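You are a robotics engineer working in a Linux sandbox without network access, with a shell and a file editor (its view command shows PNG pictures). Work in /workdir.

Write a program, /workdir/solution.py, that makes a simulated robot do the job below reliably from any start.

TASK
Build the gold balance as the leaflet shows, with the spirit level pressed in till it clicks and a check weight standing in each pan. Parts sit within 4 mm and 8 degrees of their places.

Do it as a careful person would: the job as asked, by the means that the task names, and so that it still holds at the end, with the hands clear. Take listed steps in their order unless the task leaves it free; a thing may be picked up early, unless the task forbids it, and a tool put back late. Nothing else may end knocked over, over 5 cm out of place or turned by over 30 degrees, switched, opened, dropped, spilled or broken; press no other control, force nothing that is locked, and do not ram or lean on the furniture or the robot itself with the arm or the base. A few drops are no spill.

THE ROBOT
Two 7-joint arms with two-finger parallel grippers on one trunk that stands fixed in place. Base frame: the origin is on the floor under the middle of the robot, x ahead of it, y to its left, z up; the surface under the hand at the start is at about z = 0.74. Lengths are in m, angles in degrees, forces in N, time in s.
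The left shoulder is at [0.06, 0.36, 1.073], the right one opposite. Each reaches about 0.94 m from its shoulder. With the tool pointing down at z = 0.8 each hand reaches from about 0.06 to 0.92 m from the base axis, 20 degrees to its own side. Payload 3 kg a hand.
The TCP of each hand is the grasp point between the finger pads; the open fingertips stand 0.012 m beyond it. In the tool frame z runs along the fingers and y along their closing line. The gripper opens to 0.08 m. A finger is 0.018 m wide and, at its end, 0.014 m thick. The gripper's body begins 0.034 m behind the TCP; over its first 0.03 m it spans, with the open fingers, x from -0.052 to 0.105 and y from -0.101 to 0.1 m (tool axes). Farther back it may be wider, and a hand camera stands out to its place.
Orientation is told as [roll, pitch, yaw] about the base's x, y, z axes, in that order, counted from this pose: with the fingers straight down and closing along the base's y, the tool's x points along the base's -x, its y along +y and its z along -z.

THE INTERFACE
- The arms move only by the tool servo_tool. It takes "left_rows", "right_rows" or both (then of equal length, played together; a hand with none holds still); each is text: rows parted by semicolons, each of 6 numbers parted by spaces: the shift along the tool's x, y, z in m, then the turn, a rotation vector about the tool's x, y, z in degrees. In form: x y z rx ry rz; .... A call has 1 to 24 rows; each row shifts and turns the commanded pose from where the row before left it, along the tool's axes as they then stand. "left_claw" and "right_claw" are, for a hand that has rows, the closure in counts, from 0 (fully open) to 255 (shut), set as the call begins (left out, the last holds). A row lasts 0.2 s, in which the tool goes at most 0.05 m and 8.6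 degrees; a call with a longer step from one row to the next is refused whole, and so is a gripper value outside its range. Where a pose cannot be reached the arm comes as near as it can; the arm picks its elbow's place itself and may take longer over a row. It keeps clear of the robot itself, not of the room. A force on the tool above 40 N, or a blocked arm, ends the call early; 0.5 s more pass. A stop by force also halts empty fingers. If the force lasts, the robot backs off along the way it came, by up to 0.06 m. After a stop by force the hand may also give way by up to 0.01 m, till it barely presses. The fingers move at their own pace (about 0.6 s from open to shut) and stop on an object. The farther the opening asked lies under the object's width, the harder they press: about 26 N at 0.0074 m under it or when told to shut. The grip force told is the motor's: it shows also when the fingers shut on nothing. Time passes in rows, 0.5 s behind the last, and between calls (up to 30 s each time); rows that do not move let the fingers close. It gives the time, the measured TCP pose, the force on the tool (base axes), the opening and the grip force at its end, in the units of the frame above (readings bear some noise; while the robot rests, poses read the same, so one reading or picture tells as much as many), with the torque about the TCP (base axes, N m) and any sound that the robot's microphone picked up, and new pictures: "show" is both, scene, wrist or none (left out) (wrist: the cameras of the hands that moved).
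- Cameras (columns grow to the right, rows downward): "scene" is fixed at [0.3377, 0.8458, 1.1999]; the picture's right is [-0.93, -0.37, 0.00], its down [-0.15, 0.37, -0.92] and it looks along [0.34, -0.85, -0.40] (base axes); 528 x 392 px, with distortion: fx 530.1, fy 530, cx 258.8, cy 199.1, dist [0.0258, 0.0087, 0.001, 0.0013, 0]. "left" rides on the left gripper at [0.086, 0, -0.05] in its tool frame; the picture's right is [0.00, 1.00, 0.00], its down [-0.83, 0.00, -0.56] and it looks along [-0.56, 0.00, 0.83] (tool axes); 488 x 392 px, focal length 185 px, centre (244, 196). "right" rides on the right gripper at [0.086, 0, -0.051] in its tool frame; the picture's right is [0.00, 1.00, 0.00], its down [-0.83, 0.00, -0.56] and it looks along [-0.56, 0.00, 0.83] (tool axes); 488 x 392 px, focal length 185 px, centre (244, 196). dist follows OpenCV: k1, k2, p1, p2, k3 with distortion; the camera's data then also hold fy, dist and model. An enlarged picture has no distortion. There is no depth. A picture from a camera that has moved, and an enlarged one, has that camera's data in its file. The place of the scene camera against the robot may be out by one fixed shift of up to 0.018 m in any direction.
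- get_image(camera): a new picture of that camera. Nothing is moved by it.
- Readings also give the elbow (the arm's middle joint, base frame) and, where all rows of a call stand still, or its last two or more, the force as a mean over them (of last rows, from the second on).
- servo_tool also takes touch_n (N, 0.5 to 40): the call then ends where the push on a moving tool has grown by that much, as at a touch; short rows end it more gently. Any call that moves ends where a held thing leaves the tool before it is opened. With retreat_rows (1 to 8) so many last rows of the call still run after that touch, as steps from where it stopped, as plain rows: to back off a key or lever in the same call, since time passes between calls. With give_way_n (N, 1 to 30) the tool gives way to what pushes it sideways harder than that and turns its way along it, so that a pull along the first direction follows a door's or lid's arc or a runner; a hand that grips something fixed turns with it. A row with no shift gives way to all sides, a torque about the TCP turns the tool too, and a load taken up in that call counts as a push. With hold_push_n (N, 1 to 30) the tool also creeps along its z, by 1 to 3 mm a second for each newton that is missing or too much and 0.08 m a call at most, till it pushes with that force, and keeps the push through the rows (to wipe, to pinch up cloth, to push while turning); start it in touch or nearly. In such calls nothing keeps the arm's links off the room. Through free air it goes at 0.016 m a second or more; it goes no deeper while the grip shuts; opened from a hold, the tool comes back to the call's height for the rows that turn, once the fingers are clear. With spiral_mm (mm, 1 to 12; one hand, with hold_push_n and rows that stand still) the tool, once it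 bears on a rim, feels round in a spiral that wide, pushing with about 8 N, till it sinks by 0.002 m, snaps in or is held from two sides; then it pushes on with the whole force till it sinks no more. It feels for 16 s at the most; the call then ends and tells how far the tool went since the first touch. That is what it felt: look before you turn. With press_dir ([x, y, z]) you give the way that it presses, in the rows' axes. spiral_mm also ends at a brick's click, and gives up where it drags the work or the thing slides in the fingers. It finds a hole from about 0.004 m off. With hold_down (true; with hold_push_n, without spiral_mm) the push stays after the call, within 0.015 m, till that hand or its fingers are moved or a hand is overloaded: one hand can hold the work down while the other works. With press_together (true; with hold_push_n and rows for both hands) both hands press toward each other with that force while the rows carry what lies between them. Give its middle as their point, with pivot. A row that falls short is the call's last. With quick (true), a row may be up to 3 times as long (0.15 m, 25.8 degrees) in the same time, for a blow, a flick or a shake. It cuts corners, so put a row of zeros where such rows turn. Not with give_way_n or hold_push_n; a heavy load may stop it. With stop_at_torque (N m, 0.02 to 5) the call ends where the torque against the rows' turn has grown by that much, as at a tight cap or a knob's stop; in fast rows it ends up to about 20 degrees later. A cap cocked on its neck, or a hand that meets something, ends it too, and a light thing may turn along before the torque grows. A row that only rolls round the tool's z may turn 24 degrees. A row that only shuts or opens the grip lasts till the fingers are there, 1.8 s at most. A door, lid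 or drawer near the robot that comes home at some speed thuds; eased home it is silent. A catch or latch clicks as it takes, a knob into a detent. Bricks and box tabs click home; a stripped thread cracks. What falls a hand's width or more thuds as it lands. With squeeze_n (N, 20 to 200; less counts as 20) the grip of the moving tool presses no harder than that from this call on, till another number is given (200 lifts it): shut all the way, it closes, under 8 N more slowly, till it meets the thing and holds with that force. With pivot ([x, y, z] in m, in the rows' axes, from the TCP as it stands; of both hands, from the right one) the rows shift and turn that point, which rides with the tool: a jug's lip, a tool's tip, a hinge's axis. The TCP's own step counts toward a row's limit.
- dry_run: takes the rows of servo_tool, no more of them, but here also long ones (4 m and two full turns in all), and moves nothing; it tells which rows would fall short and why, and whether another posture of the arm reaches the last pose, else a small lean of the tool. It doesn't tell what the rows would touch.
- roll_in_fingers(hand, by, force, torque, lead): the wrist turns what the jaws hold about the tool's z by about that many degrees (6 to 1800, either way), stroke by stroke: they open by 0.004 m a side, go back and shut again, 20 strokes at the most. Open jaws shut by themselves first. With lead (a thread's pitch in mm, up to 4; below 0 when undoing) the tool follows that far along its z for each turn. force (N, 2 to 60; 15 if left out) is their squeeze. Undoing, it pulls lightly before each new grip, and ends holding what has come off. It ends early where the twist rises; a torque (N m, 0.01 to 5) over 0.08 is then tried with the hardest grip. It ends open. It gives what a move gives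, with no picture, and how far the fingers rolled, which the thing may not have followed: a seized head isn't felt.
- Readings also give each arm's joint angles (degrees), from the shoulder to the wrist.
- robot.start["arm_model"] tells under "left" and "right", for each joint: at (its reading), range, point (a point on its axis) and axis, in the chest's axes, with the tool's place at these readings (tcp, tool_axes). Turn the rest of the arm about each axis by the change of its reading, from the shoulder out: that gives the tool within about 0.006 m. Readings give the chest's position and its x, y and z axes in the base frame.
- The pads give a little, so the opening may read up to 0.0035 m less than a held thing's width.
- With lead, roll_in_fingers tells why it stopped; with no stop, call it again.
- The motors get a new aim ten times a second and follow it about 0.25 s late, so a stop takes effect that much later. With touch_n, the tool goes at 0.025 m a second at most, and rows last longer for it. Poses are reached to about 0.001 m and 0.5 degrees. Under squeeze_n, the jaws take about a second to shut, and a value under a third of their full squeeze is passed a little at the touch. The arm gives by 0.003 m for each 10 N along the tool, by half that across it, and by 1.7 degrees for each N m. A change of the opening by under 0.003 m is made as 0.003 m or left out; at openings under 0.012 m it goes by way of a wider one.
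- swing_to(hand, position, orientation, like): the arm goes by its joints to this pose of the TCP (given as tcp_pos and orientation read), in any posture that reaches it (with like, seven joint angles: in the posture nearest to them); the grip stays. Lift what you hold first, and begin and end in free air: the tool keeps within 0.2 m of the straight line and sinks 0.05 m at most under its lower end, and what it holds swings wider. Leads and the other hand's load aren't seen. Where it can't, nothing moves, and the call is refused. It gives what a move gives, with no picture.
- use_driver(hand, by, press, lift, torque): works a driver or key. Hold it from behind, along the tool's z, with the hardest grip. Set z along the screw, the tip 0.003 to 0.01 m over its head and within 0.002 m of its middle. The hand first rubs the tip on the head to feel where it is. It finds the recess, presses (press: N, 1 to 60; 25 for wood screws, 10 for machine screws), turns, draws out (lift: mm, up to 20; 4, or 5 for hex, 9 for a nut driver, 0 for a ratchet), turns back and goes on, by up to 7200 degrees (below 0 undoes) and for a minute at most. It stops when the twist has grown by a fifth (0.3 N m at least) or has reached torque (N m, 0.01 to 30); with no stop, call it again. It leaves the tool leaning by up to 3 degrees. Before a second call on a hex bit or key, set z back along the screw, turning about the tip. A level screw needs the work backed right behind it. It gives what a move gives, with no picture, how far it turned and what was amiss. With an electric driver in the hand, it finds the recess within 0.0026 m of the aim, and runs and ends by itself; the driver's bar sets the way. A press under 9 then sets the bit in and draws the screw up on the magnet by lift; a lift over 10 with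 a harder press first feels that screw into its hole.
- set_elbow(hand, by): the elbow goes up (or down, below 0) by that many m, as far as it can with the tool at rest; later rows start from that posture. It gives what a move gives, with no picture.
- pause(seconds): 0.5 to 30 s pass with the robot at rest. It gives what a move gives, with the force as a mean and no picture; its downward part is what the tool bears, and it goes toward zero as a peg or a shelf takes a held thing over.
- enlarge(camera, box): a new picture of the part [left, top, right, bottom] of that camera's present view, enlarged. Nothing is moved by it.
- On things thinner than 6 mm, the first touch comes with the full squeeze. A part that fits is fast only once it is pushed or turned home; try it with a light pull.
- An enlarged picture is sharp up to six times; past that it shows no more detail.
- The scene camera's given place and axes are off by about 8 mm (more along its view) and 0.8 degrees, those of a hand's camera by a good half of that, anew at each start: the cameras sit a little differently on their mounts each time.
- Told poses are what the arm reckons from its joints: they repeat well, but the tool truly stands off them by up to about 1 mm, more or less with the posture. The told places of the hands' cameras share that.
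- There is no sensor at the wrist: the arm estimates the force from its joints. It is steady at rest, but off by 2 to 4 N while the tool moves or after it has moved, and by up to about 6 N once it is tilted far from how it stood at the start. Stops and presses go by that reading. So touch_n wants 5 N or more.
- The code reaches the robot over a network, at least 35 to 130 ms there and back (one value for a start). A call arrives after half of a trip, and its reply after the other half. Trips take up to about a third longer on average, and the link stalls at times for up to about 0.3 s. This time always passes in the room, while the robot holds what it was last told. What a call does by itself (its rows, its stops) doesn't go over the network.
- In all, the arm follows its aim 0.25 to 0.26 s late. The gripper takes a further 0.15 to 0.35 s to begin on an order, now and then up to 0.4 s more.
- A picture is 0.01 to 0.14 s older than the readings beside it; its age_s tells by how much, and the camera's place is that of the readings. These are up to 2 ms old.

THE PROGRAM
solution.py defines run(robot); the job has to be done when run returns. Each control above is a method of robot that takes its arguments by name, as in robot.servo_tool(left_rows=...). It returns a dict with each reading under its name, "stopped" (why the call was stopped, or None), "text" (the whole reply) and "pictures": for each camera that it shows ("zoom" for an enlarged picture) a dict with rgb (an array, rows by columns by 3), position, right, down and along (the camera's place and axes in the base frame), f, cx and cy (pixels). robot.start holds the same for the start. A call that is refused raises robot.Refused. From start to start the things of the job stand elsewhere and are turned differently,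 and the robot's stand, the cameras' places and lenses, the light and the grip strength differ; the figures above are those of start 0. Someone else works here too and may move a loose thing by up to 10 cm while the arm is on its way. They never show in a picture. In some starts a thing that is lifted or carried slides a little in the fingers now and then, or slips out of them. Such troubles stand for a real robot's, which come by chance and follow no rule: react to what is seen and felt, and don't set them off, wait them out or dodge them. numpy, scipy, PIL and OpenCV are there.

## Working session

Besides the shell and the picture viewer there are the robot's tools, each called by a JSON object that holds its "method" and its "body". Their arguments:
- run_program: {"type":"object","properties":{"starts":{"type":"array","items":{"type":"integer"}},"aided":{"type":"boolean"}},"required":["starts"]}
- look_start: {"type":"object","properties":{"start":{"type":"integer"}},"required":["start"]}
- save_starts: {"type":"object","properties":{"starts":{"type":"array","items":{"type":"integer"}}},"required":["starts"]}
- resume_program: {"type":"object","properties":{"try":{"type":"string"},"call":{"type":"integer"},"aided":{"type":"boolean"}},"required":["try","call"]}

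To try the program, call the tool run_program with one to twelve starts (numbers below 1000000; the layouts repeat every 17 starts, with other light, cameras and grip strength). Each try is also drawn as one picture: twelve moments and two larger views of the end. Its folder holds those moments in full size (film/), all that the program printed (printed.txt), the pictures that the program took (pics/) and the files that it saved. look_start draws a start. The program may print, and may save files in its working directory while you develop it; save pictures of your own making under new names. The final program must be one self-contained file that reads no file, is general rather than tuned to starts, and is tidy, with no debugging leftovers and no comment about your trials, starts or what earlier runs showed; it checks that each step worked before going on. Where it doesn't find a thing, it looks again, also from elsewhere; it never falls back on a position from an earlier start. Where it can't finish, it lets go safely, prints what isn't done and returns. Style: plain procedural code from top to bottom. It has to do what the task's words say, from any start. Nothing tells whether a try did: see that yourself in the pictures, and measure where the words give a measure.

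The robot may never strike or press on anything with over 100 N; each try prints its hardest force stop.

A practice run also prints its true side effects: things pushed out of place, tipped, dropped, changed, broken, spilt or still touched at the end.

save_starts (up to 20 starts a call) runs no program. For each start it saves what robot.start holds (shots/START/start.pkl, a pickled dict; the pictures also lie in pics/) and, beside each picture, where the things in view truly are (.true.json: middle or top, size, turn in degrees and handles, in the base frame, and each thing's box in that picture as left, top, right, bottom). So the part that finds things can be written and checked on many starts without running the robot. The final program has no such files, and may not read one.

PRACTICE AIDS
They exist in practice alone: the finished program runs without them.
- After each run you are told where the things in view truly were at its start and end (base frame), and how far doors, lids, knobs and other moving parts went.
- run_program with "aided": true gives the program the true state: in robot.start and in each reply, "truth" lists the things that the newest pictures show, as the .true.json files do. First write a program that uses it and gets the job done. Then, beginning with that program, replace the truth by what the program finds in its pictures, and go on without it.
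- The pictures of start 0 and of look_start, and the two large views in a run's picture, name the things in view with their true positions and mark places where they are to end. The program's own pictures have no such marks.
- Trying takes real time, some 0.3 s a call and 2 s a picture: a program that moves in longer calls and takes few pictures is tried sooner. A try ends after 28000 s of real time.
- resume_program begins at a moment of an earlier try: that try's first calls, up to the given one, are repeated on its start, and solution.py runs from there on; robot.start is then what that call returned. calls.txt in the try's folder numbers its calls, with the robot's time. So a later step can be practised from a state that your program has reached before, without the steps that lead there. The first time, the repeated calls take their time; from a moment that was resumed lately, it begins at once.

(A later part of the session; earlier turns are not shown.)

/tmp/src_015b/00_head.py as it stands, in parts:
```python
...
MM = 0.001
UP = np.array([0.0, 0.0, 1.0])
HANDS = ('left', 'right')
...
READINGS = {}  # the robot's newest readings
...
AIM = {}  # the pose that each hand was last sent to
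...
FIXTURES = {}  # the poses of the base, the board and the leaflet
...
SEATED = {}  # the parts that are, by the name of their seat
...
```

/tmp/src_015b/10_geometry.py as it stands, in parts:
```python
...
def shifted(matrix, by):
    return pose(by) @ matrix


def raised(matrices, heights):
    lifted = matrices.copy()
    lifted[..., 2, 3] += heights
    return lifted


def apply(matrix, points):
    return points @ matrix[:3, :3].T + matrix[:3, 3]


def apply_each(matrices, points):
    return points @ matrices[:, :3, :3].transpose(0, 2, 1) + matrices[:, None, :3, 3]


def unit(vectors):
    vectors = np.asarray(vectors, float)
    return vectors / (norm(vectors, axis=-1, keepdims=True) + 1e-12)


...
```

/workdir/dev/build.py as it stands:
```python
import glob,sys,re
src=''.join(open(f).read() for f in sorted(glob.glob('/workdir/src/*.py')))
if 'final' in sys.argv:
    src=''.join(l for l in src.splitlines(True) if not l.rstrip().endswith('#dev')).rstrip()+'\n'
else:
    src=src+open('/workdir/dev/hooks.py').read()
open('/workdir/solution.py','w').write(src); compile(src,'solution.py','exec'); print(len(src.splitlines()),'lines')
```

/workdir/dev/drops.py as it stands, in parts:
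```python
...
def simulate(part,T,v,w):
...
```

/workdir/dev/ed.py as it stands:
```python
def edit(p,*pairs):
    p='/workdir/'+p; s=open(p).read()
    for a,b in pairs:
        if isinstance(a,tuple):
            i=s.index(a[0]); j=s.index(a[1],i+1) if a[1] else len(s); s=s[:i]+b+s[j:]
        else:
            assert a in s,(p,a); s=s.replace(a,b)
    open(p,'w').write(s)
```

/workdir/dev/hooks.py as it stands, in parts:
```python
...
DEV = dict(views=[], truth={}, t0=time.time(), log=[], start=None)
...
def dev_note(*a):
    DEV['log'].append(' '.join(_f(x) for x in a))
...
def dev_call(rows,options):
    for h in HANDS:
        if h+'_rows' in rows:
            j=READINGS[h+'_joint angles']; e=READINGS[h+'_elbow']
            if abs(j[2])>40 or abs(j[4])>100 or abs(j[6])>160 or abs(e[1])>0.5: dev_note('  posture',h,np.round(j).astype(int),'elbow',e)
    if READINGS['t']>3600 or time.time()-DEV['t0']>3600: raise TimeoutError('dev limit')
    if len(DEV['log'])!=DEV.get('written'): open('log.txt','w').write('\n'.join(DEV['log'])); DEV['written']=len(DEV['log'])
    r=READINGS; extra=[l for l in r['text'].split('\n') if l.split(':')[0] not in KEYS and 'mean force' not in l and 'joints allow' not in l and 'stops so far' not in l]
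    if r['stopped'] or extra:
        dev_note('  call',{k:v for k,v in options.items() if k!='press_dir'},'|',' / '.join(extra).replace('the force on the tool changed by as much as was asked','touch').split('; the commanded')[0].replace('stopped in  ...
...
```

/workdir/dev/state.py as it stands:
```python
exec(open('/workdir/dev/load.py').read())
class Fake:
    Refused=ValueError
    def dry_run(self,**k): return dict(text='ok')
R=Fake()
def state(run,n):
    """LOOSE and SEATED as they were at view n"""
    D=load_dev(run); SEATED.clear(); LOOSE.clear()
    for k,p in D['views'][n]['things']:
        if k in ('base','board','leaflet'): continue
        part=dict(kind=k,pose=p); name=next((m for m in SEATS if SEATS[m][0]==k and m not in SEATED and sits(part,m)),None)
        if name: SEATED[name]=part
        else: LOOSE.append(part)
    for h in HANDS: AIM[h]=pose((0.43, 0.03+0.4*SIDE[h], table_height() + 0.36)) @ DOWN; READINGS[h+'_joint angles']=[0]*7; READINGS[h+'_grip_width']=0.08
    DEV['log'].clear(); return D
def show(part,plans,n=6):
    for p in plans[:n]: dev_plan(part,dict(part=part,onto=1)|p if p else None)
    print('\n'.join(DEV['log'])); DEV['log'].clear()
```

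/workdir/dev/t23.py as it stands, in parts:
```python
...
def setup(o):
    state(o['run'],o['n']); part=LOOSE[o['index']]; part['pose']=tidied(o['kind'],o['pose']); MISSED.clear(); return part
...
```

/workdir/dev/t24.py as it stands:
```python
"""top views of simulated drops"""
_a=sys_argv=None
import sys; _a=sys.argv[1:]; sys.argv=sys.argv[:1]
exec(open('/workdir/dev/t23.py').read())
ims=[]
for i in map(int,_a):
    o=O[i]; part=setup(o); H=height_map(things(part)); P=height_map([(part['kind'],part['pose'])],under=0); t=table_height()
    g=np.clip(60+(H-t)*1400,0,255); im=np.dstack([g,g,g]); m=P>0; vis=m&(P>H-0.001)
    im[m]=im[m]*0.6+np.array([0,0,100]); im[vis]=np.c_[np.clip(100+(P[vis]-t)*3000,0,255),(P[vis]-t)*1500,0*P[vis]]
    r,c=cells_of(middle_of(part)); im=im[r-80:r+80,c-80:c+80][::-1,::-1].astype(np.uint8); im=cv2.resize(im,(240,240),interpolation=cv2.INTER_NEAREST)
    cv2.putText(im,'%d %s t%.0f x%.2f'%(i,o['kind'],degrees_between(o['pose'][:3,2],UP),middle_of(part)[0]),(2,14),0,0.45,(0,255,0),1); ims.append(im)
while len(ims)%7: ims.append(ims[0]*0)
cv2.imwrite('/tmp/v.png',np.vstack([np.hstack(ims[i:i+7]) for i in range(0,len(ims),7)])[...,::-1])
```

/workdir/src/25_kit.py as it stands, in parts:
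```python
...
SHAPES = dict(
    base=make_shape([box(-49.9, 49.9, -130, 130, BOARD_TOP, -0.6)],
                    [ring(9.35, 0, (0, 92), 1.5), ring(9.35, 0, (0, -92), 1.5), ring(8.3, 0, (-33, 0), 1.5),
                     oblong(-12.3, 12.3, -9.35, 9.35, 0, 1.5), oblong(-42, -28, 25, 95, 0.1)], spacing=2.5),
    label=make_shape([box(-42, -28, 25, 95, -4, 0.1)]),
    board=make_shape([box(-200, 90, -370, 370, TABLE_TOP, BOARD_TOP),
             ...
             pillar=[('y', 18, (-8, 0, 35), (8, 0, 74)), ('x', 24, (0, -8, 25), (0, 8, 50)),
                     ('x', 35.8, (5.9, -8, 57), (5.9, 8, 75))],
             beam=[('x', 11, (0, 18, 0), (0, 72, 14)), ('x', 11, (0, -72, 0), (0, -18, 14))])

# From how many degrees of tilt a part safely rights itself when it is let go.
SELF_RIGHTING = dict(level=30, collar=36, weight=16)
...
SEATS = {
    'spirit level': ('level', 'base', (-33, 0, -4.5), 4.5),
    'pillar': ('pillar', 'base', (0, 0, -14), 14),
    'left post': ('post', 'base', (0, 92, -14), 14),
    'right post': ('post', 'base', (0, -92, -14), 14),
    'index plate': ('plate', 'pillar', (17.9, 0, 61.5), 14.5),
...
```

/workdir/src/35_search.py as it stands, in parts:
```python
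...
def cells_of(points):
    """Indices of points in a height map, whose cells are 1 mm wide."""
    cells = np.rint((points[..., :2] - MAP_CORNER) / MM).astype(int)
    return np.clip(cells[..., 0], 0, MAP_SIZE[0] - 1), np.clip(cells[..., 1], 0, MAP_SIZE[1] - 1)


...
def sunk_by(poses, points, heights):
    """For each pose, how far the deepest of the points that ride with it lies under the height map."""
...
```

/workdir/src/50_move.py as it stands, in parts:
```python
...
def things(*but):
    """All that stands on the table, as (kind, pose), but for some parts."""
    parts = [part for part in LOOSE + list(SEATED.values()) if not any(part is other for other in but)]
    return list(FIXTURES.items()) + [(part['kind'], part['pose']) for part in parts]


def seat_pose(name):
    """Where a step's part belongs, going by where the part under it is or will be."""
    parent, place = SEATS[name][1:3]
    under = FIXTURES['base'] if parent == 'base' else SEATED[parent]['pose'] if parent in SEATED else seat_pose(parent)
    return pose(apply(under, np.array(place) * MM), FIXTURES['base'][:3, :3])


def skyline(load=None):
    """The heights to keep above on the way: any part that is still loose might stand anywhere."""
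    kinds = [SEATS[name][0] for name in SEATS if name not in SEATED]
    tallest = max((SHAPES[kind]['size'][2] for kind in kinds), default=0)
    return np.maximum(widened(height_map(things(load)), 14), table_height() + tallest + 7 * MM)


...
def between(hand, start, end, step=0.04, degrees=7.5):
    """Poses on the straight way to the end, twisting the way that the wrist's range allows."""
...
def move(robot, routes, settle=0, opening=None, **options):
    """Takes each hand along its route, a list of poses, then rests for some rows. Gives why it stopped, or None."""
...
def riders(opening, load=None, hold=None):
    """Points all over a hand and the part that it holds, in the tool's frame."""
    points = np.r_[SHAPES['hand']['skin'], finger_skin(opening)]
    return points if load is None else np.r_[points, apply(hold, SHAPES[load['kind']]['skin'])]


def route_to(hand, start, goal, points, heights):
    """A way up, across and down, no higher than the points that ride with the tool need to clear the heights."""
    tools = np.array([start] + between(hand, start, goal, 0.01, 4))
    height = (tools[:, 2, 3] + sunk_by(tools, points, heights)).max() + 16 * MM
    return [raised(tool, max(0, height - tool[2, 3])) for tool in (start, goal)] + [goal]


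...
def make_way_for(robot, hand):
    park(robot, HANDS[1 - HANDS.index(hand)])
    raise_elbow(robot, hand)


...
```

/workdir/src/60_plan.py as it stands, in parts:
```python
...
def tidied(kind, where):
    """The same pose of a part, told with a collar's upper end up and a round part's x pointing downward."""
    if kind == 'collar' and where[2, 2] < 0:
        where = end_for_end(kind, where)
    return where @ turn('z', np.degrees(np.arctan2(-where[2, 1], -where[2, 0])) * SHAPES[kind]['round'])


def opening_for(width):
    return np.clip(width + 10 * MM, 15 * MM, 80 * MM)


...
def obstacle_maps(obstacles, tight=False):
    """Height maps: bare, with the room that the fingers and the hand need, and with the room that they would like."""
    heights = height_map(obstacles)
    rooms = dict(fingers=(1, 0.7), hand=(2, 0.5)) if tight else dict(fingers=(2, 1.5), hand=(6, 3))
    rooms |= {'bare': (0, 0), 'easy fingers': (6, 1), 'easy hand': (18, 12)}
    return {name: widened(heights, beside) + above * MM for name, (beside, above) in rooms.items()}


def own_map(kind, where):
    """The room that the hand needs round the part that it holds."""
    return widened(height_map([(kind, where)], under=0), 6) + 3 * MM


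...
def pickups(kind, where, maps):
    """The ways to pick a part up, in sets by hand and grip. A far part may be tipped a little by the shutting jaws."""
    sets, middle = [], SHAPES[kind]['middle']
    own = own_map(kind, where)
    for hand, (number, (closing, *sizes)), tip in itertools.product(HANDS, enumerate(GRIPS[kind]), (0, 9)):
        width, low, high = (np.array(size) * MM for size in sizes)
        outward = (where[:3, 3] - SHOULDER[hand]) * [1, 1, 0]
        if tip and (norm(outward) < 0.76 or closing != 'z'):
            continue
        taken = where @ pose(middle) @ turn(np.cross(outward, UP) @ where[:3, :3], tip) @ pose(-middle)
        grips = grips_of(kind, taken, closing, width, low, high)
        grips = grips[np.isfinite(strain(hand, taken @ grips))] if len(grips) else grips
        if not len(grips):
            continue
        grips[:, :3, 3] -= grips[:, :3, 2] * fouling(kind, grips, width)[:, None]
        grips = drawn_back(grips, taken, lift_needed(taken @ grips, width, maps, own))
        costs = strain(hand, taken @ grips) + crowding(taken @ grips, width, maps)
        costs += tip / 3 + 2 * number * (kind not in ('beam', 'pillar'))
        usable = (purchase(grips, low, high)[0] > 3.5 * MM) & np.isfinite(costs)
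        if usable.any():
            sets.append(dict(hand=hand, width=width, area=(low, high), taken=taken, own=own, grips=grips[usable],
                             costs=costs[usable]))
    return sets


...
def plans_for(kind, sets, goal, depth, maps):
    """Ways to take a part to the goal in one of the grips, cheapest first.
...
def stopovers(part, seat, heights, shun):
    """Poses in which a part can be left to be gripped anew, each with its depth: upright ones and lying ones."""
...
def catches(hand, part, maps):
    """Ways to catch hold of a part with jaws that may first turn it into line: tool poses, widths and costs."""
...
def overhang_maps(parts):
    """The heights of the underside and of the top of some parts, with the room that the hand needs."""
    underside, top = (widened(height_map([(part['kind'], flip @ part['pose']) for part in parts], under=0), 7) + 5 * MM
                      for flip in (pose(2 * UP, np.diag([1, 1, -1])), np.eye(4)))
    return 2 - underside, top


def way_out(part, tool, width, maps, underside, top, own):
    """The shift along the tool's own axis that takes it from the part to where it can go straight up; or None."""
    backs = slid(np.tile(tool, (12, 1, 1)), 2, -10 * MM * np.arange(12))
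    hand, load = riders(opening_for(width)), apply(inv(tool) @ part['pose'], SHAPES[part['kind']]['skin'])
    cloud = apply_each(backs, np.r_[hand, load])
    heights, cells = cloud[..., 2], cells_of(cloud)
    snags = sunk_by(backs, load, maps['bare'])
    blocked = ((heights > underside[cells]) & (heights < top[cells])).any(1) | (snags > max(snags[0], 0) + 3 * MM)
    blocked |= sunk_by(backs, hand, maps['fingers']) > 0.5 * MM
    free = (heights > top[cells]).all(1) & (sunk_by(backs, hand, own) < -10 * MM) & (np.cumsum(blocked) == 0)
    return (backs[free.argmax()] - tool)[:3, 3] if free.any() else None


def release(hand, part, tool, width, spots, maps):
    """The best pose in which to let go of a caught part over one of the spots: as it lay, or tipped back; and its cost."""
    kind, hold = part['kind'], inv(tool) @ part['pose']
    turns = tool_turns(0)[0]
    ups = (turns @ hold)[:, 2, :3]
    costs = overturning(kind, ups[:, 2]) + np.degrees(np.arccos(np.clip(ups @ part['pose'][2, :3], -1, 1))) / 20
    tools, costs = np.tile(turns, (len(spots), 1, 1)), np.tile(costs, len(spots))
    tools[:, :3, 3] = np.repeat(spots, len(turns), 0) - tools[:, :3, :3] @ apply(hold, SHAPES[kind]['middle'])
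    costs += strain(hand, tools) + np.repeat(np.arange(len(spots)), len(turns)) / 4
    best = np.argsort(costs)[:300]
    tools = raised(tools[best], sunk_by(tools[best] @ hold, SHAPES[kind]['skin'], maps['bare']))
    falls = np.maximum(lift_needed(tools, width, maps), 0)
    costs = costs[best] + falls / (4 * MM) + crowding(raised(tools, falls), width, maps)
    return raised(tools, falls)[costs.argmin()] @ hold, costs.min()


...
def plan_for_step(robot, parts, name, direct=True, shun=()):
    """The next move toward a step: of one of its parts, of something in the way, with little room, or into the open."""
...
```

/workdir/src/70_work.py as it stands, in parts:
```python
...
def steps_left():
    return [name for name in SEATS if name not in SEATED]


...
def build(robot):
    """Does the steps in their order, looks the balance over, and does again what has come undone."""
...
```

View /tmp/v.png

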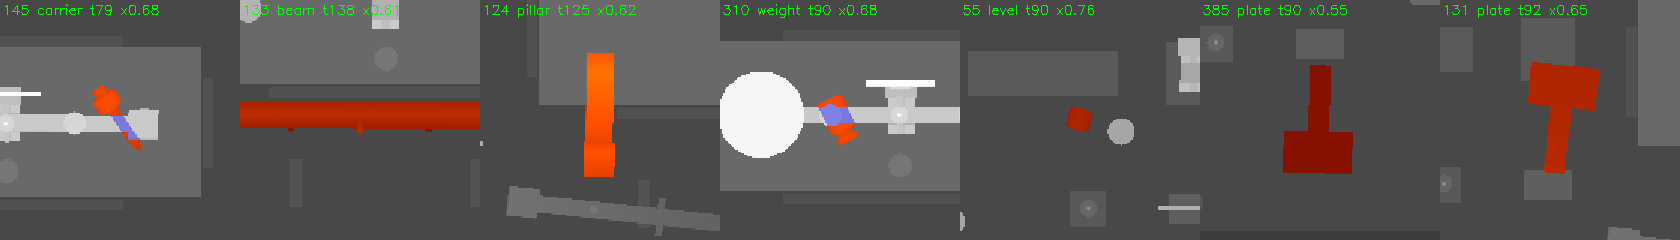

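```bash
cd /workdir; IDX=$(python - <<'EOF'
import pickle
O=pickle.load(open('/workdir/dev/drops.pkl','rb'))
print(' '.join(str(i) for i,o in enumerate(O) if o['kind']=='weight'))
EOF
); (timeout 560 python dev/t23.py 0 2 $IDX > /tmp/a.txt 2>&1 &) ; timeout 560 python dev/t23.py 1 2 $IDX > /tmp/b.txt 2>&1; sleep 15; cat /tmp/a.txt /tmp/b.txt | sort -k2,2 -k1n
```

```text
24 FAIL weight [ -17 -156  -15] base x 0.73 tilt 90 [] 3s
229 FAIL weight [ 39 -36   8] base x 0.68 tilt 90 [] 4s
310 FAIL weight [-3 41  8] base x 0.68 tilt 90 [] 3s
313 FAIL weight [ -13 -154  -13] base x 0.68 tilt 82 [] 4s
22 ok weight [-120 -129  -15] base x 0.73 tilt 90 ['S3', 'S6', 'F1'] 14s
23 ok weight [-20  91   8] base x 0.73 tilt 90 ['C10(l60 t90)', 'S9', 'F1'] 12s
25 ok weight [  26 -294  -15] base x 0.73 tilt 90 ['S2', 'S8', 'F1'] 16s
52 ok weight [-73  52 -13] base x 0.78 tilt 104 ['S11', 'F1'] 8s
53 ok weight [-75  43 -15] base x 0.78 tilt 90 ['S6', 'F1'] 8s
80 ok weight [-33  64   8] base x 0.78 tilt 90 ['C8(l50 t52)', 'S6', 'F1'] 11s
81 ok weight [-42  11  23] base x 0.78 tilt 1 ['F7'] 1s
82 ok weight [ -5  80 115] base x 0.78 tilt 1 ['F1'] 2s
83 ok weight [-44  15   8] base x 0.78 tilt 90 ['C5(l30 t85)', 'S11', 'F1'] 11s
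84 ok weight [-228  -10  -24] base x 0.78 tilt 90 ['S5', 'F2'] 8s
85 ok weight [-77 -61 -15] base x 0.78 tilt 90 ['C2(l10 t90)', 'S6', 'F2'] 12s
116 ok weight [  5 103 109] base x 0.78 tilt 90 ['S1', 'S6', 'F1'] 16s
117 ok weight [-180    3  -15] base x 0.78 tilt 90 ['S5', 'F1'] 8s
118 ok weight [-167   34  -15] base x 0.78 tilt 90 ['S5', 'F1'] 8s
119 ok weight [-24  80  15] base x 0.78 tilt 0 ['C7(l50 t40)', 'S5', 'F1'] 12s
120 ok weight [ -64 -242  -15] base x 0.78 tilt 90 ['S7', 'F2'] 11s
121 ok weight [ -39 -235  -15] base x 0.78 tilt 90 ['S8', 'F2'] 9s
150 ok weight [-152 -101   -9] base x 0.68 tilt 0 ['F1'] 2s
151 ok weight [-188 -122  -15] base x 0.68 tilt 90 ['S5', 'F1'] 10s
152 ok weight [ -16 -243  -15] base x 0.68 tilt 90 ['S2', 'S8', 'F1'] 15s
153 ok weight [ -37 -245  -15] base x 0.68 tilt 90 ['S2', 'S8', 'F1'] 16s
182 ok weight [-262  -75  -24] base x 0.78 tilt 90 ['S5', 'F2'] 9s
183 ok weight [-83 -41 -15] base x 0.78 tilt 90 ['S3', 'S5', 'F2'] 17s
184 ok weight [ -25 -159  -15] base x 0.78 tilt 90 ['C2(l10 t90)', 'S6', 'F1'] 12s
185 ok weight [  83 -232  -15] base x 0.78 tilt 90 ['S6', 'F1'] 9s
218 ok weight [-104    0  -15] base x 0.68 tilt 90 ['S2', 'S8', 'F1'] 16s
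219 ok weight [-84  53 -15] base x 0.68 tilt 90 ['S7', 'F1'] 9s
220 ok weight [ -47 -159  -15] base x 0.68 tilt 90 ['S3', 'S7', 'F1'] 16s
221 ok weight [ -80 -162  -15] base x 0.68 tilt 90 ['S9', 'F1'] 9s
228 ok weight [-126 -101  -15] base x 0.68 tilt 90 ['S4', 'S7', 'F1'] 18s
260 ok weight [-251   -9  -24] base x 0.68 tilt 90 ['S5', 'F1'] 11s
261 ok weight [-131  -25  -15] base x 0.68 tilt 90 ['S8', 'F1'] 11s
262 ok weight [ -85 -360  -15] base x 0.68 tilt 90 ['S7', 'F1'] 11s
263 ok weight [ -45 -341  -15] base x 0.68 tilt 90 ['S6', 'F1'] 11s
292 ok weight [-89  74 -15] base x 0.68 tilt 90 ['S3', 'S6', 'F1'] 20s
293 ok weight [-35  82   8] base x 0.68 tilt 90 ['C6(l50 t90)', 'S7', 'F1'] 15s
294 ok weight [-26  52   8] base x 0.68 tilt 90 ['S11', 'S3', 'S7', 'F1'] 38s
295 ok weight [-80  33 -15] base x 0.68 tilt 90 ['S2', 'S6', 'F1'] 18s
296 ok weight [-184  -52  -15] base x 0.68 tilt 90 ['S3', 'S6', 'F1'] 16s
297 ok weight [-139  -73  -15] base x 0.68 tilt 90 ['S3', 'S6', 'F1'] 20s
298 ok weight [-142   38   -9] base x 0.68 tilt 0 ['F1'] 2s
299 ok weight [-122   13  -15] base x 0.68 tilt 90 ['S8', 'F1'] 9s
300 ok weight [-89 146 -15] base x 0.68 tilt 90 ['S4', 'S6', 'F1'] 17s
301 ok weight [-71  89 -15] base x 0.68 tilt 90 ['S5', 'S6', 'F1'] 17s
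302 ok weight [-12  66   8] base x 0.68 tilt 90 ['C14(l60 t100)', 'S6', 'F1'] 14s
303 ok weight [-121   32  -15] base x 0.68 tilt 90 ['S4', 'S7', 'F1'] 17s
304 ok weight [-79  48 -15] base x 0.68 tilt 90 ['S4', 'S6', 'F1'] 17s
305 ok weight [-68  30 -15] base x 0.68 tilt 90 ['S5', 'S6', 'F1'] 19s
306 ok weight [-92  51 -15] base x 0.68 tilt 90 ['S3', 'S6', 'F1'] 19s
307 ok weight [-72  87 -15] base x 0.68 tilt 90 ['C2(l10 t90)', 'S6', 'F1'] 14s
308 ok weight [  2 116 109] base x 0.68 tilt 90 ['S5', 'F1'] 10s
309 ok weight [-91  22 -15] base x 0.68 tilt 90 ['S2', 'S6', 'F1'] 18s
311 ok weight [ -9  89 116] base x 0.68 tilt 0 ['F1'] 2s
312 ok weight [ 11 -93 116] base x 0.68 tilt 0 ['F1'] 1s
344 ok weight [-144   29  -15] base x 0.63 tilt 90 ['S7', 'F1'] 9s
345 ok weight [-79   7 -15] base x 0.63 tilt 90 ['S3', 'S7', 'F1'] 16s
346 ok weight [-78 -94 -15] base x 0.63 tilt 90 ['S5', 'S7', 'F1'] 16s
347 ok weight [ -74 -109  -15] base x 0.63 tilt 90 ['C2(l10 t90)', 'S6', 'F1'] 13s
366 ok weight [  40 -310  -15] base x 0.68 tilt 90 ['S9', 'F1'] 8s
367 ok weight [  63 -329   -9] base x 0.68 tilt 0 ['F1'] 1s
454 ok weight [-68  51  -8] base x 0.68 tilt 0 ['F4'] 1s
455 ok weight [-30 100   8] base x 0.68 tilt 90 ['C6(l50 t83)', 'S9', 'F1'] 13s
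456 ok weight [-30 -59   8] base x 0.68 tilt 90 ['C7(l40 t95)', 'S5', 'F1'] 13s
457 ok weight [136 -59 -24] base x 0.68 tilt 90 ['S7', 'S9', 'F1'] 15s
```

```bash
cd /workdir; cat > dev/t25.py <<'EOF'
import sys; _a=sys.argv[1:]; sys.argv=sys.argv[:1]
exec(open('/workdir/dev/t23.py').read())
for i in map(int,_a):
    o=O[i]; part=setup(o); name=o['name']
    upper = [SEATED[seat] for seat in SEATED if SEATS[seat][1] != 'base']
    floor, maps = obstacle_maps(things(part, *upper), tight=True), obstacle_maps(things(part))
    layers = floor, *overhang_maps(upper), own_map(part['kind'], part['pose'])
    ways = sorted((way for hand in HANDS for way in catches(hand, part, floor)), key=lambda way: way[0])
    outs=[way_out(part,w[2],w[3],*layers) for w in ways]
    print(i,o['kind'],'axis',part['pose'][:3,2].round(2),len(ways),'ways',sum(x is not None for x in outs),'outs')
    for w,x in list(zip(ways,outs))[:6]:
        print('   ',round(w[0],1),w[1],'z',w[2][:3,2].round(2),'y',w[2][:3,1].round(2),'x',w[2][:3,0].round(2),round(w[3]*1000),x)
EOF
python dev/t25.py 24 313 229 310 145 55 133; python dev/t24.py 24 313 229 310
```

```text
24 weight axis [ 0.99 -0.12 -0.  ] 40 ways 0 outs
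    2.6 right z [-0.02  0.17 -0.98] y [-0.99 -0.14  0.  ] x [ 0.14 -0.98 -0.17] 33 None
    2.8 right z [-0.  0. -1.] y [-0.99 -0.14  0.  ] x [ 0.14 -0.99 -0.  ] 34 None
    2.9 right z [-0.02  0.17 -0.98] y [ 0.99  0.14 -0.  ] x [-0.14  0.98  0.17] 33 None
    2.9 right z [-0.02  0.17 -0.98] y [-0.99 -0.14  0.  ] x [ 0.14 -0.98 -0.17] 34 None
    3.0 right z [-0.  0. -1.] y [-0.99 -0.14  0.  ] x [ 0.14 -0.99 -0.  ] 34 None
    3.0 left z [ 0.05 -0.34 -0.94] y [0.99 0.14 0.  ] x [-0.13  0.93 -0.34] 34 None
313 weight axis [0.15 0.98 0.13] 42 ways 0 outs
    2.5 right z [-0.02  0.17 -0.98] y [-0.99 -0.11 -0.  ] x [ 0.11 -0.98 -0.17] 22 None
    2.5 right z [-0.02  0.17 -0.98] y [0.99 0.11 0.  ] x [-0.11  0.98  0.17] 22 None
    2.9 right z [-0.02  0.17 -0.98] y [-0.99 -0.11 -0.  ] x [ 0.11 -0.98 -0.17] 23 None
    3.0 right z [-0.  0. -1.] y [-0.99 -0.11  0.  ] x [ 0.11 -0.99 -0.  ] 22 None
    3.1 right z [-0.04  0.34 -0.94] y [0.99 0.11 0.  ] x [-0.1   0.93  0.34] 22 None
    3.2 right z [-0.02  0.17 -0.98] y [0.99 0.11 0.  ] x [-0.11  0.98  0.17] 23 None
229 weight axis [-0.69 -0.72 -0.  ] 111 ways 0 outs
    1.9 left z [ 0. -0. -1.] y [0.85 0.52 0.  ] x [-0.52  0.85 -0.  ] 34 None
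    2.5 left z [ 0.09 -0.15 -0.98] y [0.85 0.52 0.  ] x [-0.51  0.84 -0.17] 34 None
    3.3 right z [ 0. -0. -1.] y [0.85 0.52 0.  ] x [-0.52  0.85 -0.  ] 34 None
    3.5 left z [ 0. -0. -1.] y [0.96 0.28 0.  ] x [-0.28  0.96 -0.  ] 34 None
    3.5 left z [ 0. -0. -1.] y [0.24 0.97 0.  ] x [-0.97  0.24 -0.  ] 34 None
    3.6 right z [ 0.04  0.17 -0.98] y [-0.97  0.24  0.  ] x [-0.23 -0.96 -0.17] 28 None
310 weight axis [-0.9  -0.44 -0.  ] 107 ways 0 outs
    1.3 right z [-0.  0. -1.] y [-0.9  -0.44  0.  ] x [ 0.44 -0.9  -0.  ] 31 None
    1.5 right z [-0.  0. -1.] y [-0.9  -0.44  0.  ] x [ 0.44 -0.9  -0.  ] 31 None
    1.5 left z [-0.  0. -1.] y [-0.9  -0.44  0.  ] x [ 0.44 -0.9  -0.  ] 31 None
    1.7 left z [-0.  0. -1.] y [-0.9  -0.44  0.  ] x [ 0.44 -0.9  -0.  ] 31 None
    1.7 right z [ 0.08 -0.16 -0.98] y [-0.9  -0.44  0.  ] x [ 0.43 -0.89  0.17] 31 None
    1.8 right z [-0.  0. -1.] y [-0.98 -0.19  0.  ] x [ 0.19 -0.98 -0.  ] 34 None
145 carrier axis [0.81 0.56 0.19] 61 ways 0 outs
    2.6 right z [-0.11 -0.13 -0.98] y [-0.76  0.65  0.  ] x [-0.64 -0.75  0.17] 20 None
    2.7 right z [ 0.11  0.13 -0.98] y [-0.76  0.65  0.  ] x [-0.64 -0.75 -0.17] 19 None
    2.7 right z [ 0.  0. -1.] y [-0.76  0.65  0.  ] x [-0.65 -0.76 -0.  ] 20 None
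    2.9 left z [ 0.11  0.13 -0.98] y [-0.76  0.65  0.  ] x [-0.64 -0.75 -0.17] 19 None
    2.9 left z [-0.11 -0.13 -0.98] y [-0.76  0.65  0.  ] x [-0.64 -0.75  0.17] 20 None
    2.9 left z [ 0.  0. -1.] y [-0.76  0.65  0.  ] x [-0.65 -0.76 -0.  ] 20 None
55 level axis [ 0.96 -0.28 -0.  ] 0 ways 0 outs
133 beam axis [-0.67  0.   -0.74] 0 ways 0 outs
```

View /tmp/v.png

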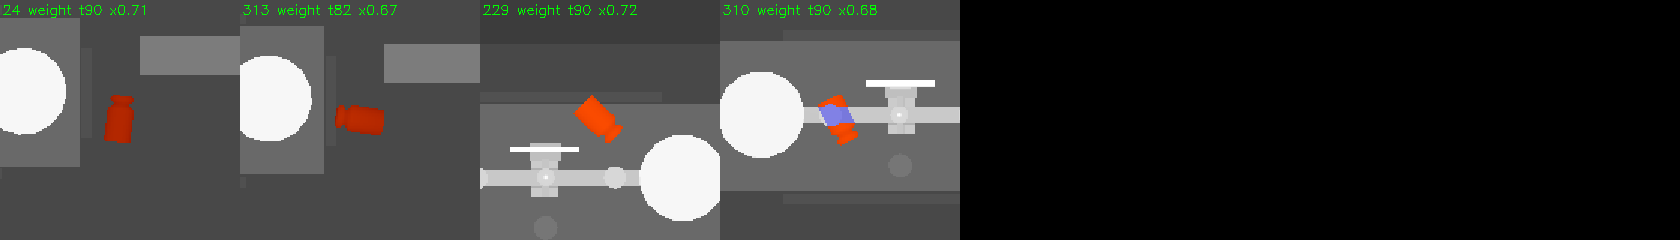

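```bash
cd /workdir; python - <<'EOF'
exec(open('/workdir/dev/ed.py').read())
edit('src/60_plan.py',
(("def way_out(","def release("),
'''def way_out(part, tool, width, maps, underside, top, own):
    """A shift, up or back, that takes the tool from the part to where it can go straight up; or None."""
    hand, load = riders(opening_for(width)), apply(inv(tool) @ part['pose'], SHAPES[part['kind']]['skin'])
    for direction in (UP, -tool[:3, 2], unit(-tool[:3, 2] * [1, 1, 0.3])):
        shifts = np.outer(10 * MM * np.arange(12), direction)
        tools = np.array([shifted(tool, shift) for shift in shifts])
        cloud = apply_each(tools, np.r_[hand, load])
        heights, cells = cloud[..., 2], cells_of(cloud)
        snags = sunk_by(tools, load, maps['bare'])
        blocked = ((heights > underside[cells]) & (heights < top[cells])).any(1) | (snags > max(snags[0], 0) + 3 * MM)
        blocked |= sunk_by(tools, hand, maps['fingers']) > 0.5 * MM
        free = (heights > top[cells]).all(1) & (sunk_by(tools, hand, own) < -10 * MM) & (np.cumsum(blocked) == 0)
        if free.any():
            return shifts[free.argmax()]
    return None


'''))
EOF
python dev/t25.py 24 313 229 310 145 | grep ways; cat > /tmp/t.py <<'EOF'
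import sys; sys.argv=sys.argv[:1]
exec(open('/workdir/dev/t23.py').read())
o=O[124]; part=setup(o); name=o['name']
plan=plan_for_step(R,[part],name); end=simulate(part,raised(plan['goal'],0.0005),np.zeros(3),np.zeros(3)); part['pose']=tidied('pillar',end)
print(end.round(3))
maps=obstacle_maps(things(part)); sets=pickups('pillar',part['pose'],maps); print([(s['hand'],s['width'],len(s['grips']),s['costs'].min()) for s in sets])
seat=seat_pose(name); up,ly=stopovers(part,seat,maps['bare'],()); print(len(up),len(ly))
for st in up: print('up',st[0][:3,3].round(3),len(plans_for('pillar',sets,*st,maps)),len(plans_for('pillar', pickups('pillar', st[0], maps), seat, .014, maps)))
for st in ly[:16]: print('ly',st[0][:3,3].round(3),st[0][2,:3].round(2),len(plans_for('pillar',sets,*st,maps)),len(plans_for('pillar', pickups('pillar', st[0], maps), seat, .014, maps)))
EOF
python /tmp/t.py
```

```text
24 weight axis [ 0.99 -0.12 -0.  ] 40 ways 0 outs
313 weight axis [0.15 0.98 0.13] 42 ways 0 outs
229 weight axis [-0.69 -0.72 -0.  ] 111 ways 0 outs
310 weight axis [-0.9  -0.44 -0.  ] 107 ways 0 outs
145 carrier axis [0.81 0.56 0.19] 61 ways 0 outs
[[-0.   -0.26 -0.97  0.62]
 [-0.    0.97 -0.26 -0.14]
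 [ 1.    0.   -0.    0.76]
 [ 0.    0.    0.    1.  ]]
[('left', np.float64(0.018000000000000002), 20, np.float64(0.19828443169751417)), ('right', np.float64(0.018000000000000002), 45, np.float64(0.02322312592908558))]
8 56
up [ 0.5  -0.03  0.75] 0 511
up [ 0.53 -0.08  0.75] 0 511
up [ 0.58 -0.    0.75] 0 511
up [0.52 0.03 0.75] 0 511
up [ 0.67 -0.03  0.77] 0 495
up [0.67 0.06 0.77] 0 505
up [0.69 0.2  0.75] 0 330
up [0.69 0.2  0.75] 0 223
ly [ 0.56 -0.15  0.76] [1. 0. 0.] 34 0
ly [ 0.56 -0.07  0.76] [1. 0. 0.] 43 0
ly [ 0.59 -0.14  0.76] [1. 0. 0.] 56 0
ly [ 0.59 -0.08  0.76] [1. 0. 0.] 58 0
ly [ 0.6  -0.11  0.76] [1. 0. 0.] 58 0
ly [ 0.53 -0.14  0.76] [1. 0. 0.] 54 0
ly [ 0.53 -0.08  0.76] [1. 0. 0.] 58 0
ly [ 0.57 -0.15  0.76] [0. 1. 0.] 0 12
ly [ 0.56 -0.07  0.76] [0. 1. 0.] 0 2
ly [ 0.6  -0.13  0.76] [0. 1. 0.] 0 26
ly [ 0.59 -0.07  0.76] [0. 1. 0.] 0 26
ly [ 0.6  -0.1   0.76] [0. 1. 0.] 0 12
ly [ 0.54 -0.14  0.76] [0. 1. 0.] 0 8
ly [ 0.53 -0.08  0.76] [0. 1. 0.] 0 0
ly [ 0.56 -0.21  0.76] [1. 0. 0.] 27 0
ly [ 0.56 -0.12  0.76] [1. 0. 0.] 43 0
```

```bash
cd /workdir; python - <<'EOF'
exec(open('/workdir/dev/ed.py').read())
edit('src/60_plan.py',("2 * number * (kind not in ('beam', 'pillar'))","2 * max(number + 1 - EQUAL_GRIPS.get(kind, 1), 0)"))
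edit('src/25_kit.py',("('x', 35.8, (5.9, -8, 57), (5.9, 8, 75))],","('x', 35.8, (5.9, -8, 57), (5.9, 8, 75)), ('y', 20.6, (12, 0, 56), (23.8, 0, 76))],"),
("(0, -18, 14))])\n","(0, -18, 14))])\nEQUAL_GRIPS = dict(pillar=3, beam=2)  # so many of a kind's first grips are as good as each other\n"))
EOF
cat > /tmp/t.py <<'EOF'
import sys; _a=sys.argv[1:]; sys.argv=sys.argv[:1]
exec(open('/workdir/dev/t23.py').read())
for i in map(int,_a):
    o=O[i]; part=setup(o); name=o['name']
    upper = [SEATED[seat] for seat in SEATED if SEATS[seat][1] != 'base']
    floor, maps = obstacle_maps(things(part, *upper), tight=True), obstacle_maps(things(part))
    under,top=overhang_maps(upper); own=own_map(part['kind'], part['pose'])
    ways = sorted((way for hand in HANDS for way in catches(hand, part, floor)), key=lambda way: way[0])
    print(i)
    for w in sorted(ways,key=lambda w:w[2][2,2])[::-1][:14]:
        P=riders(opening_for(w[3])); c=apply(w[2],P); cells=cells_of(c); bad=(c[:,2]>under[cells])&(c[:,2]<top[cells])
        print('   ',round(w[0],1),w[1],'z',w[2][:3,2].round(2),'x',w[2][:3,0].round(2),round(w[3]*1000),bad.sum(),(P[bad].mean(0)*1000).round() if bad.any() else '',(apply(inv(FIXTURES['base']),c[bad].mean(0))*1000).round() if bad.any() else '',round(sunk_by(w[2][None],P,floor['fingers'])[0]*1000,1))
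EOF
python /tmp/t.py 24 313 229 310; python dev/t23.py 0 1 124
```

```text
24
    6.7 right z [-0.07  0.5  -0.87] x [-0.12  0.86  0.5 ] 33 35 [ 89.   8. -60.] [ -17. -104.   92.] 0.0
    8.4 right z [ 0.13 -0.31 -0.94] x [-0.37  0.86 -0.34] 34 42 [  14.   44. -104.] [  4. -97.  86.] 0.2
    7.8 right z [ 0.05 -0.34 -0.94] x [-0.13  0.93 -0.34] 34 38 [  25.   31. -107.] [  5. -96.  85.] 0.2
    7.7 right z [ 0.05 -0.34 -0.94] x [-0.13  0.93 -0.34] 34 50 [  17.   31. -101.] [  4. -95.  82.] 0.2
    6.3 left z [ 0.13 -0.31 -0.94] x [ 0.37 -0.86  0.34] 34 43 [ -13.  -44. -104.] [  5. -97.  85.] 0.0
    6.1 left z [ 0.13 -0.31 -0.94] x [-0.37  0.86 -0.34] 34 42 [  14.   44. -104.] [  4. -97.  86.] 0.2
    5.8 right z [ 0.05 -0.34 -0.94] x [-0.13  0.93 -0.34] 34 43 [  20.   32. -104.] [  6. -96.  84.] 0.2
    5.6 right z [ 0.13 -0.31 -0.94] x [ 0.37 -0.86  0.34] 34 43 [ -13.  -44. -104.] [  5. -97.  85.] 0.0
    5.2 left z [ 0.05 -0.34 -0.94] x [-0.13  0.93 -0.34] 34 38 [  25.   31. -107.] [  5. -96.  85.] 0.2
    4.7 right z [-0.05  0.34 -0.94] x [ 0.13 -0.93 -0.34] 33 1 [-53. -18. -82.] [  -3. -128.   90.] -1.9
    4.7 left z [ 0.05 -0.34 -0.94] x [-0.13  0.93 -0.34] 34 50 [  17.   31. -101.] [  4. -95.  82.] 0.2
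    4.2 right z [-0.13  0.31 -0.94] x [-0.37  0.86  0.34] 34 10 [ 90.  13. -74.] [ -28. -101.   91.] 0.0
    3.7 right z [-0.05  0.34 -0.94] x [-0.13  0.93  0.34] 33 41 [ 89.   8. -70.] [-19. -92.  89.] 0.0
    3.6 right z [-0.05  0.34 -0.94] x [-0.13  0.93  0.34] 34 44 [ 90.   8. -69.] [-18. -95.  90.] 0.0
313
    9.2 right z [ 0.12 -0.32 -0.94] x [-0.34  0.88 -0.34] 27 42 [  13.   40. -102.] [  6. -97.  88.] -2.7
    8.5 right z [ 0.12 -0.32 -0.94] x [-0.34  0.88 -0.34] 26 43 [  17.   39. -105.] [  5. -98.  85.] 0.2
    6.3 left z [ 0.12 -0.32 -0.94] x [-0.34  0.88 -0.34] 27 42 [  13.   40. -102.] [  6. -97.  88.] -2.7
    5.8 left z [ 0.12 -0.32 -0.94] x [-0.34  0.88 -0.34] 26 43 [  17.   39. -105.] [  5. -98.  85.] 0.2
    5.7 left z [ 0.34 -0.05 -0.94] x [ 0.15  0.99 -0.  ] 19 16 [ 83.  14. -65.] [-13. -67.  63.] 0.0
    5.3 right z [-0.12  0.32 -0.94] x [-0.34  0.88  0.34] 26 22 [ 91.  11. -71.] [ -24. -101.   93.] -3.1
    4.4 right z [-0.12  0.32 -0.94] x [-0.34  0.88  0.34] 29 21 [ 89.  10. -74.] [-24. -99.  92.] 0.0
    6.8 left z [ 0.12 -0.32 -0.94] x [ 0.34 -0.88  0.34] 27 43 [ -13.  -39. -101.] [  5. -97.  88.] -2.7
    6.3 right z [ 0.12 -0.32 -0.94] x [ 0.34 -0.88  0.34] 27 43 [ -13.  -39. -101.] [  5. -97.  88.] -2.7
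    5.9 left z [ 0.12 -0.32 -0.94] x [ 0.34 -0.88  0.34] 26 44 [ -17.  -38. -105.] [  5. -98.  84.] 0.0
    5.3 right z [ 0.12 -0.32 -0.94] x [ 0.34 -0.88  0.34] 26 44 [ -17.  -38. -105.] [  5. -98.  84.] 0.0
    3.1 right z [-0.04  0.34 -0.94] x [-0.1   0.93  0.34] 22 60 [ 89.   4. -68.] [-15. -92.  86.] 0.0
    9.9 left z [ 0.1  -0.14 -0.98] x [ 0.58 -0.79  0.17] 28 35 [ -19.  -49. -101.] [   6. -102.   92.] -0.0
    7.8 right z [ 0.1  -0.14 -0.98] x [ 0.58 -0.79  0.17] 28 35 [ -19.  -49. -101.] [   6. -102.   92.] -0.0
229
    6.0 left z [ 0.12  0.49 -0.87] x [-0.21 -0.84 -0.5 ] 28 66 [  6.  30. -81.] [  0. -73.  82.] -0.0
    5.6 left z [ 0.12  0.49 -0.87] x [-0.21 -0.84 -0.5 ] 29 68 [  5.  29. -80.] [ -1. -76.  82.] -0.0
    5.4 right z [ 0.12  0.49 -0.87] x [-0.21 -0.84 -0.5 ] 28 66 [  6.  30. -81.] [  0. -73.  82.] -0.0
    5.0 right z [ 0.12  0.49 -0.87] x [-0.21 -0.84 -0.5 ] 29 68 [  5.  29. -80.] [ -1. -76.  82.] -0.0
    10.1 left z [-0.01  0.5  -0.87] x [ 0.02 -0.87 -0.5 ] 30 61 [  1.  39. -81.] [  2. -73.  85.] -0.0
    10.0 left z [-0.01  0.5  -0.87] x [-0.02  0.87  0.5 ] 30 76 [ 17. -34. -78.] [  7. -55.  91.] -0.0
    9.4 left z [-0.01  0.5  -0.87] x [ 0.02 -0.87 -0.5 ] 32 60 [  0.  40. -81.] [  1. -77.  85.] -0.0
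    9.2 left z [-0.01  0.5  -0.87] x [-0.02  0.87  0.5 ] 32 79 [ 21. -33. -77.] [  7. -57.  92.] -0.0
    8.3 right z [-0.01  0.5  -0.87] x [ 0.02 -0.87 -0.5 ] 30 61 [  1.  39. -81.] [  2. -73.  85.] -0.0
    7.9 right z [-0.01  0.5  -0.87] x [ 0.02 -0.87 -0.5 ] 32 62 [ -0.  40. -81.] [  0. -82.  86.] -0.0
    7.3 right z [-0.01  0.5  -0.87] x [ 0.02 -0.87 -0.5 ] 32 60 [  0.  40. -81.] [  1. -77.  85.] -0.0
    7.7 left z [-0.01  0.34 -0.94] x [-0.02  0.94  0.34] 28 41 [  1. -36. -65.] [  6. -52.  75.] -0.0
    7.5 left z [-0.01  0.34 -0.94] x [-0.02  0.94  0.34] 32 64 [ 25. -30. -64.] [ 10. -39.  83.] -0.0
    7.3 left z [-0.01  0.34 -0.94] x [-0.02  0.94  0.34] 32 63 [ 20. -30. -65.] [ 10. -39.  83.] -0.0
310
    12.2 left z [-0.16 -0.47 -0.87] x [ 0.28  0.82 -0.5 ] 32 70 [  1.  -8. -71.] [ 2. 76. 79.] 0.2
    9.1 right z [ 0.09 -0.49 -0.87] x [-0.16  0.85 -0.5 ] 34 68 [  3.  10. -72.] [ 0. 78. 79.] 0.2
    8.7 left z [-0.04 -0.5  -0.87] x [ 0.06  0.86 -0.5 ] 34 75 [  7.  -0. -72.] [ 0. 80. 76.] 0.2
    6.5 left z [ 0.09 -0.49 -0.87] x [-0.16  0.85 -0.5 ] 34 68 [  3.  10. -72.] [ 0. 78. 79.] 0.2
    5.4 left z [ 0.22 -0.26 -0.94] x [ 0.62 -0.71  0.34] 33 76 [ 19. -14. -67.] [ 8. 50. 87.] 0.2
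    5.3 right z [ 0.15 -0.31 -0.94] x [-0.41  0.85 -0.34] 31 64 [ -4.  14. -63.] [ 2. 63. 78.] -3.3
    5.2 right z [ 0.15 -0.31 -0.94] x [-0.41  0.85 -0.34] 31 70 [ -6.  12. -64.] [ 3. 57. 77.] 0.0
    4.8 right z [ 0.22 -0.26 -0.94] x [ 0.62 -0.71  0.34] 33 76 [ 19. -14. -67.] [ 8. 50. 87.] 0.2
    2.4 left z [ 0.15 -0.31 -0.94] x [-0.41  0.85 -0.34] 31 64 [ -4.  14. -63.] [ 2. 63. 78.] -3.3
    2.2 left z [ 0.15 -0.31 -0.94] x [-0.41  0.85 -0.34] 31 70 [ -6.  12. -64.] [ 3. 57. 77.] 0.0
    6.8 right z [ 0.22 -0.26 -0.94] x [-0.62  0.71 -0.34] 33 62 [ -7.  15. -62.] [ 2. 58. 79.] 0.2
    4.9 left z [ 0.22 -0.26 -0.94] x [-0.62  0.71 -0.34] 33 62 [ -7.  15. -62.] [ 2. 58. 79.] 0.2
    9.4 left z [-0.11 -0.32 -0.94] x [ 0.31  0.89 -0.34] 32 71 [  8.  -6. -66.] [ 1. 69. 74.] 0.0
    8.9 left z [-0.11 -0.32 -0.94] x [ 0.31  0.89 -0.34] 32 66 [  5.  -6. -63.] [ 2. 70. 72.] 0.0
124 ok pillar [-59  90  15] base x 0.68 tilt 125 ['S2', 'S10', 'F1'] 13s
```

```bash
cd /workdir; python - <<'EOF'
exec(open('/workdir/dev/ed.py').read())
edit('src/60_plan.py',("under=0), 7) + 5 * MM","under=0), 4) + 3 * MM"))
edit('dev/hooks.py',("READINGS['t']>3600 or time.time()-DEV['t0']>3600","READINGS['t']>LIMIT or time.time()-DEV['t0']>3000"),("NAMES={","LIMIT=3600\nNAMES={"))
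edit('dev/build.py',("    src=src+open('/workdir/dev/hooks.py').read()\n","    src=src+open('/workdir/dev/hooks.py').read()\n    if 'stress' in sys.argv: src+=open('/workdir/dev/stress.py').read()\n"))
open('dev/stress.py','w').write('''
LIMIT=7000
_travel=travel; DONE=set(); RNG=[]
def travel(robot, hand, goal, load=None, hold=None, settle=3, opening=None):
    if not RNG: RNG.append(np.random.default_rng(int(abs(robot.start['pictures']['left']['rgb'].astype(int).sum()))))
    name=steps_left()[0] if steps_left() else None
    if load is not None and name not in DONE:
        DONE.add(name)
        if RNG[0].random()<0.5:
            make_way_for(robot, hand); w=READINGS[hand+'_grip_width']
            route = route_to(hand, AIM[hand], goal, riders(w, load, hold), skyline(load)); path=[AIM[hand]]
            for g in route[:2]: path+=between(hand,path[-1],g)
            k=int(RNG[0].integers(1,max(2,len(path)-1)))
            move(robot,{hand:path[1:k+1]})
            move(robot,{hand:path[k+1:k+3]},settle=1,opening=w+0.008)
            move(robot,{hand:[]},settle=3,opening=0)
            dev_note('STRESS DROP',load['kind'],k,len(path))
            return False
    return _travel(robot, hand, goal, load, hold, settle, opening)
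''')
EOF
python dev/t25.py 24 313 229 310 145 | grep ways; python dev/build.py stress
```

```text
24 weight axis [ 0.99 -0.12 -0.  ] 40 ways 1 outs
313 weight axis [0.15 0.98 0.13] 42 ways 0 outs
229 weight axis [-0.69 -0.72 -0.  ] 111 ways 0 outs
310 weight axis [-0.9  -0.44 -0.  ] 107 ways 0 outs
145 carrier axis [0.81 0.56 0.19] 61 ways 0 outs
2166 lines
```

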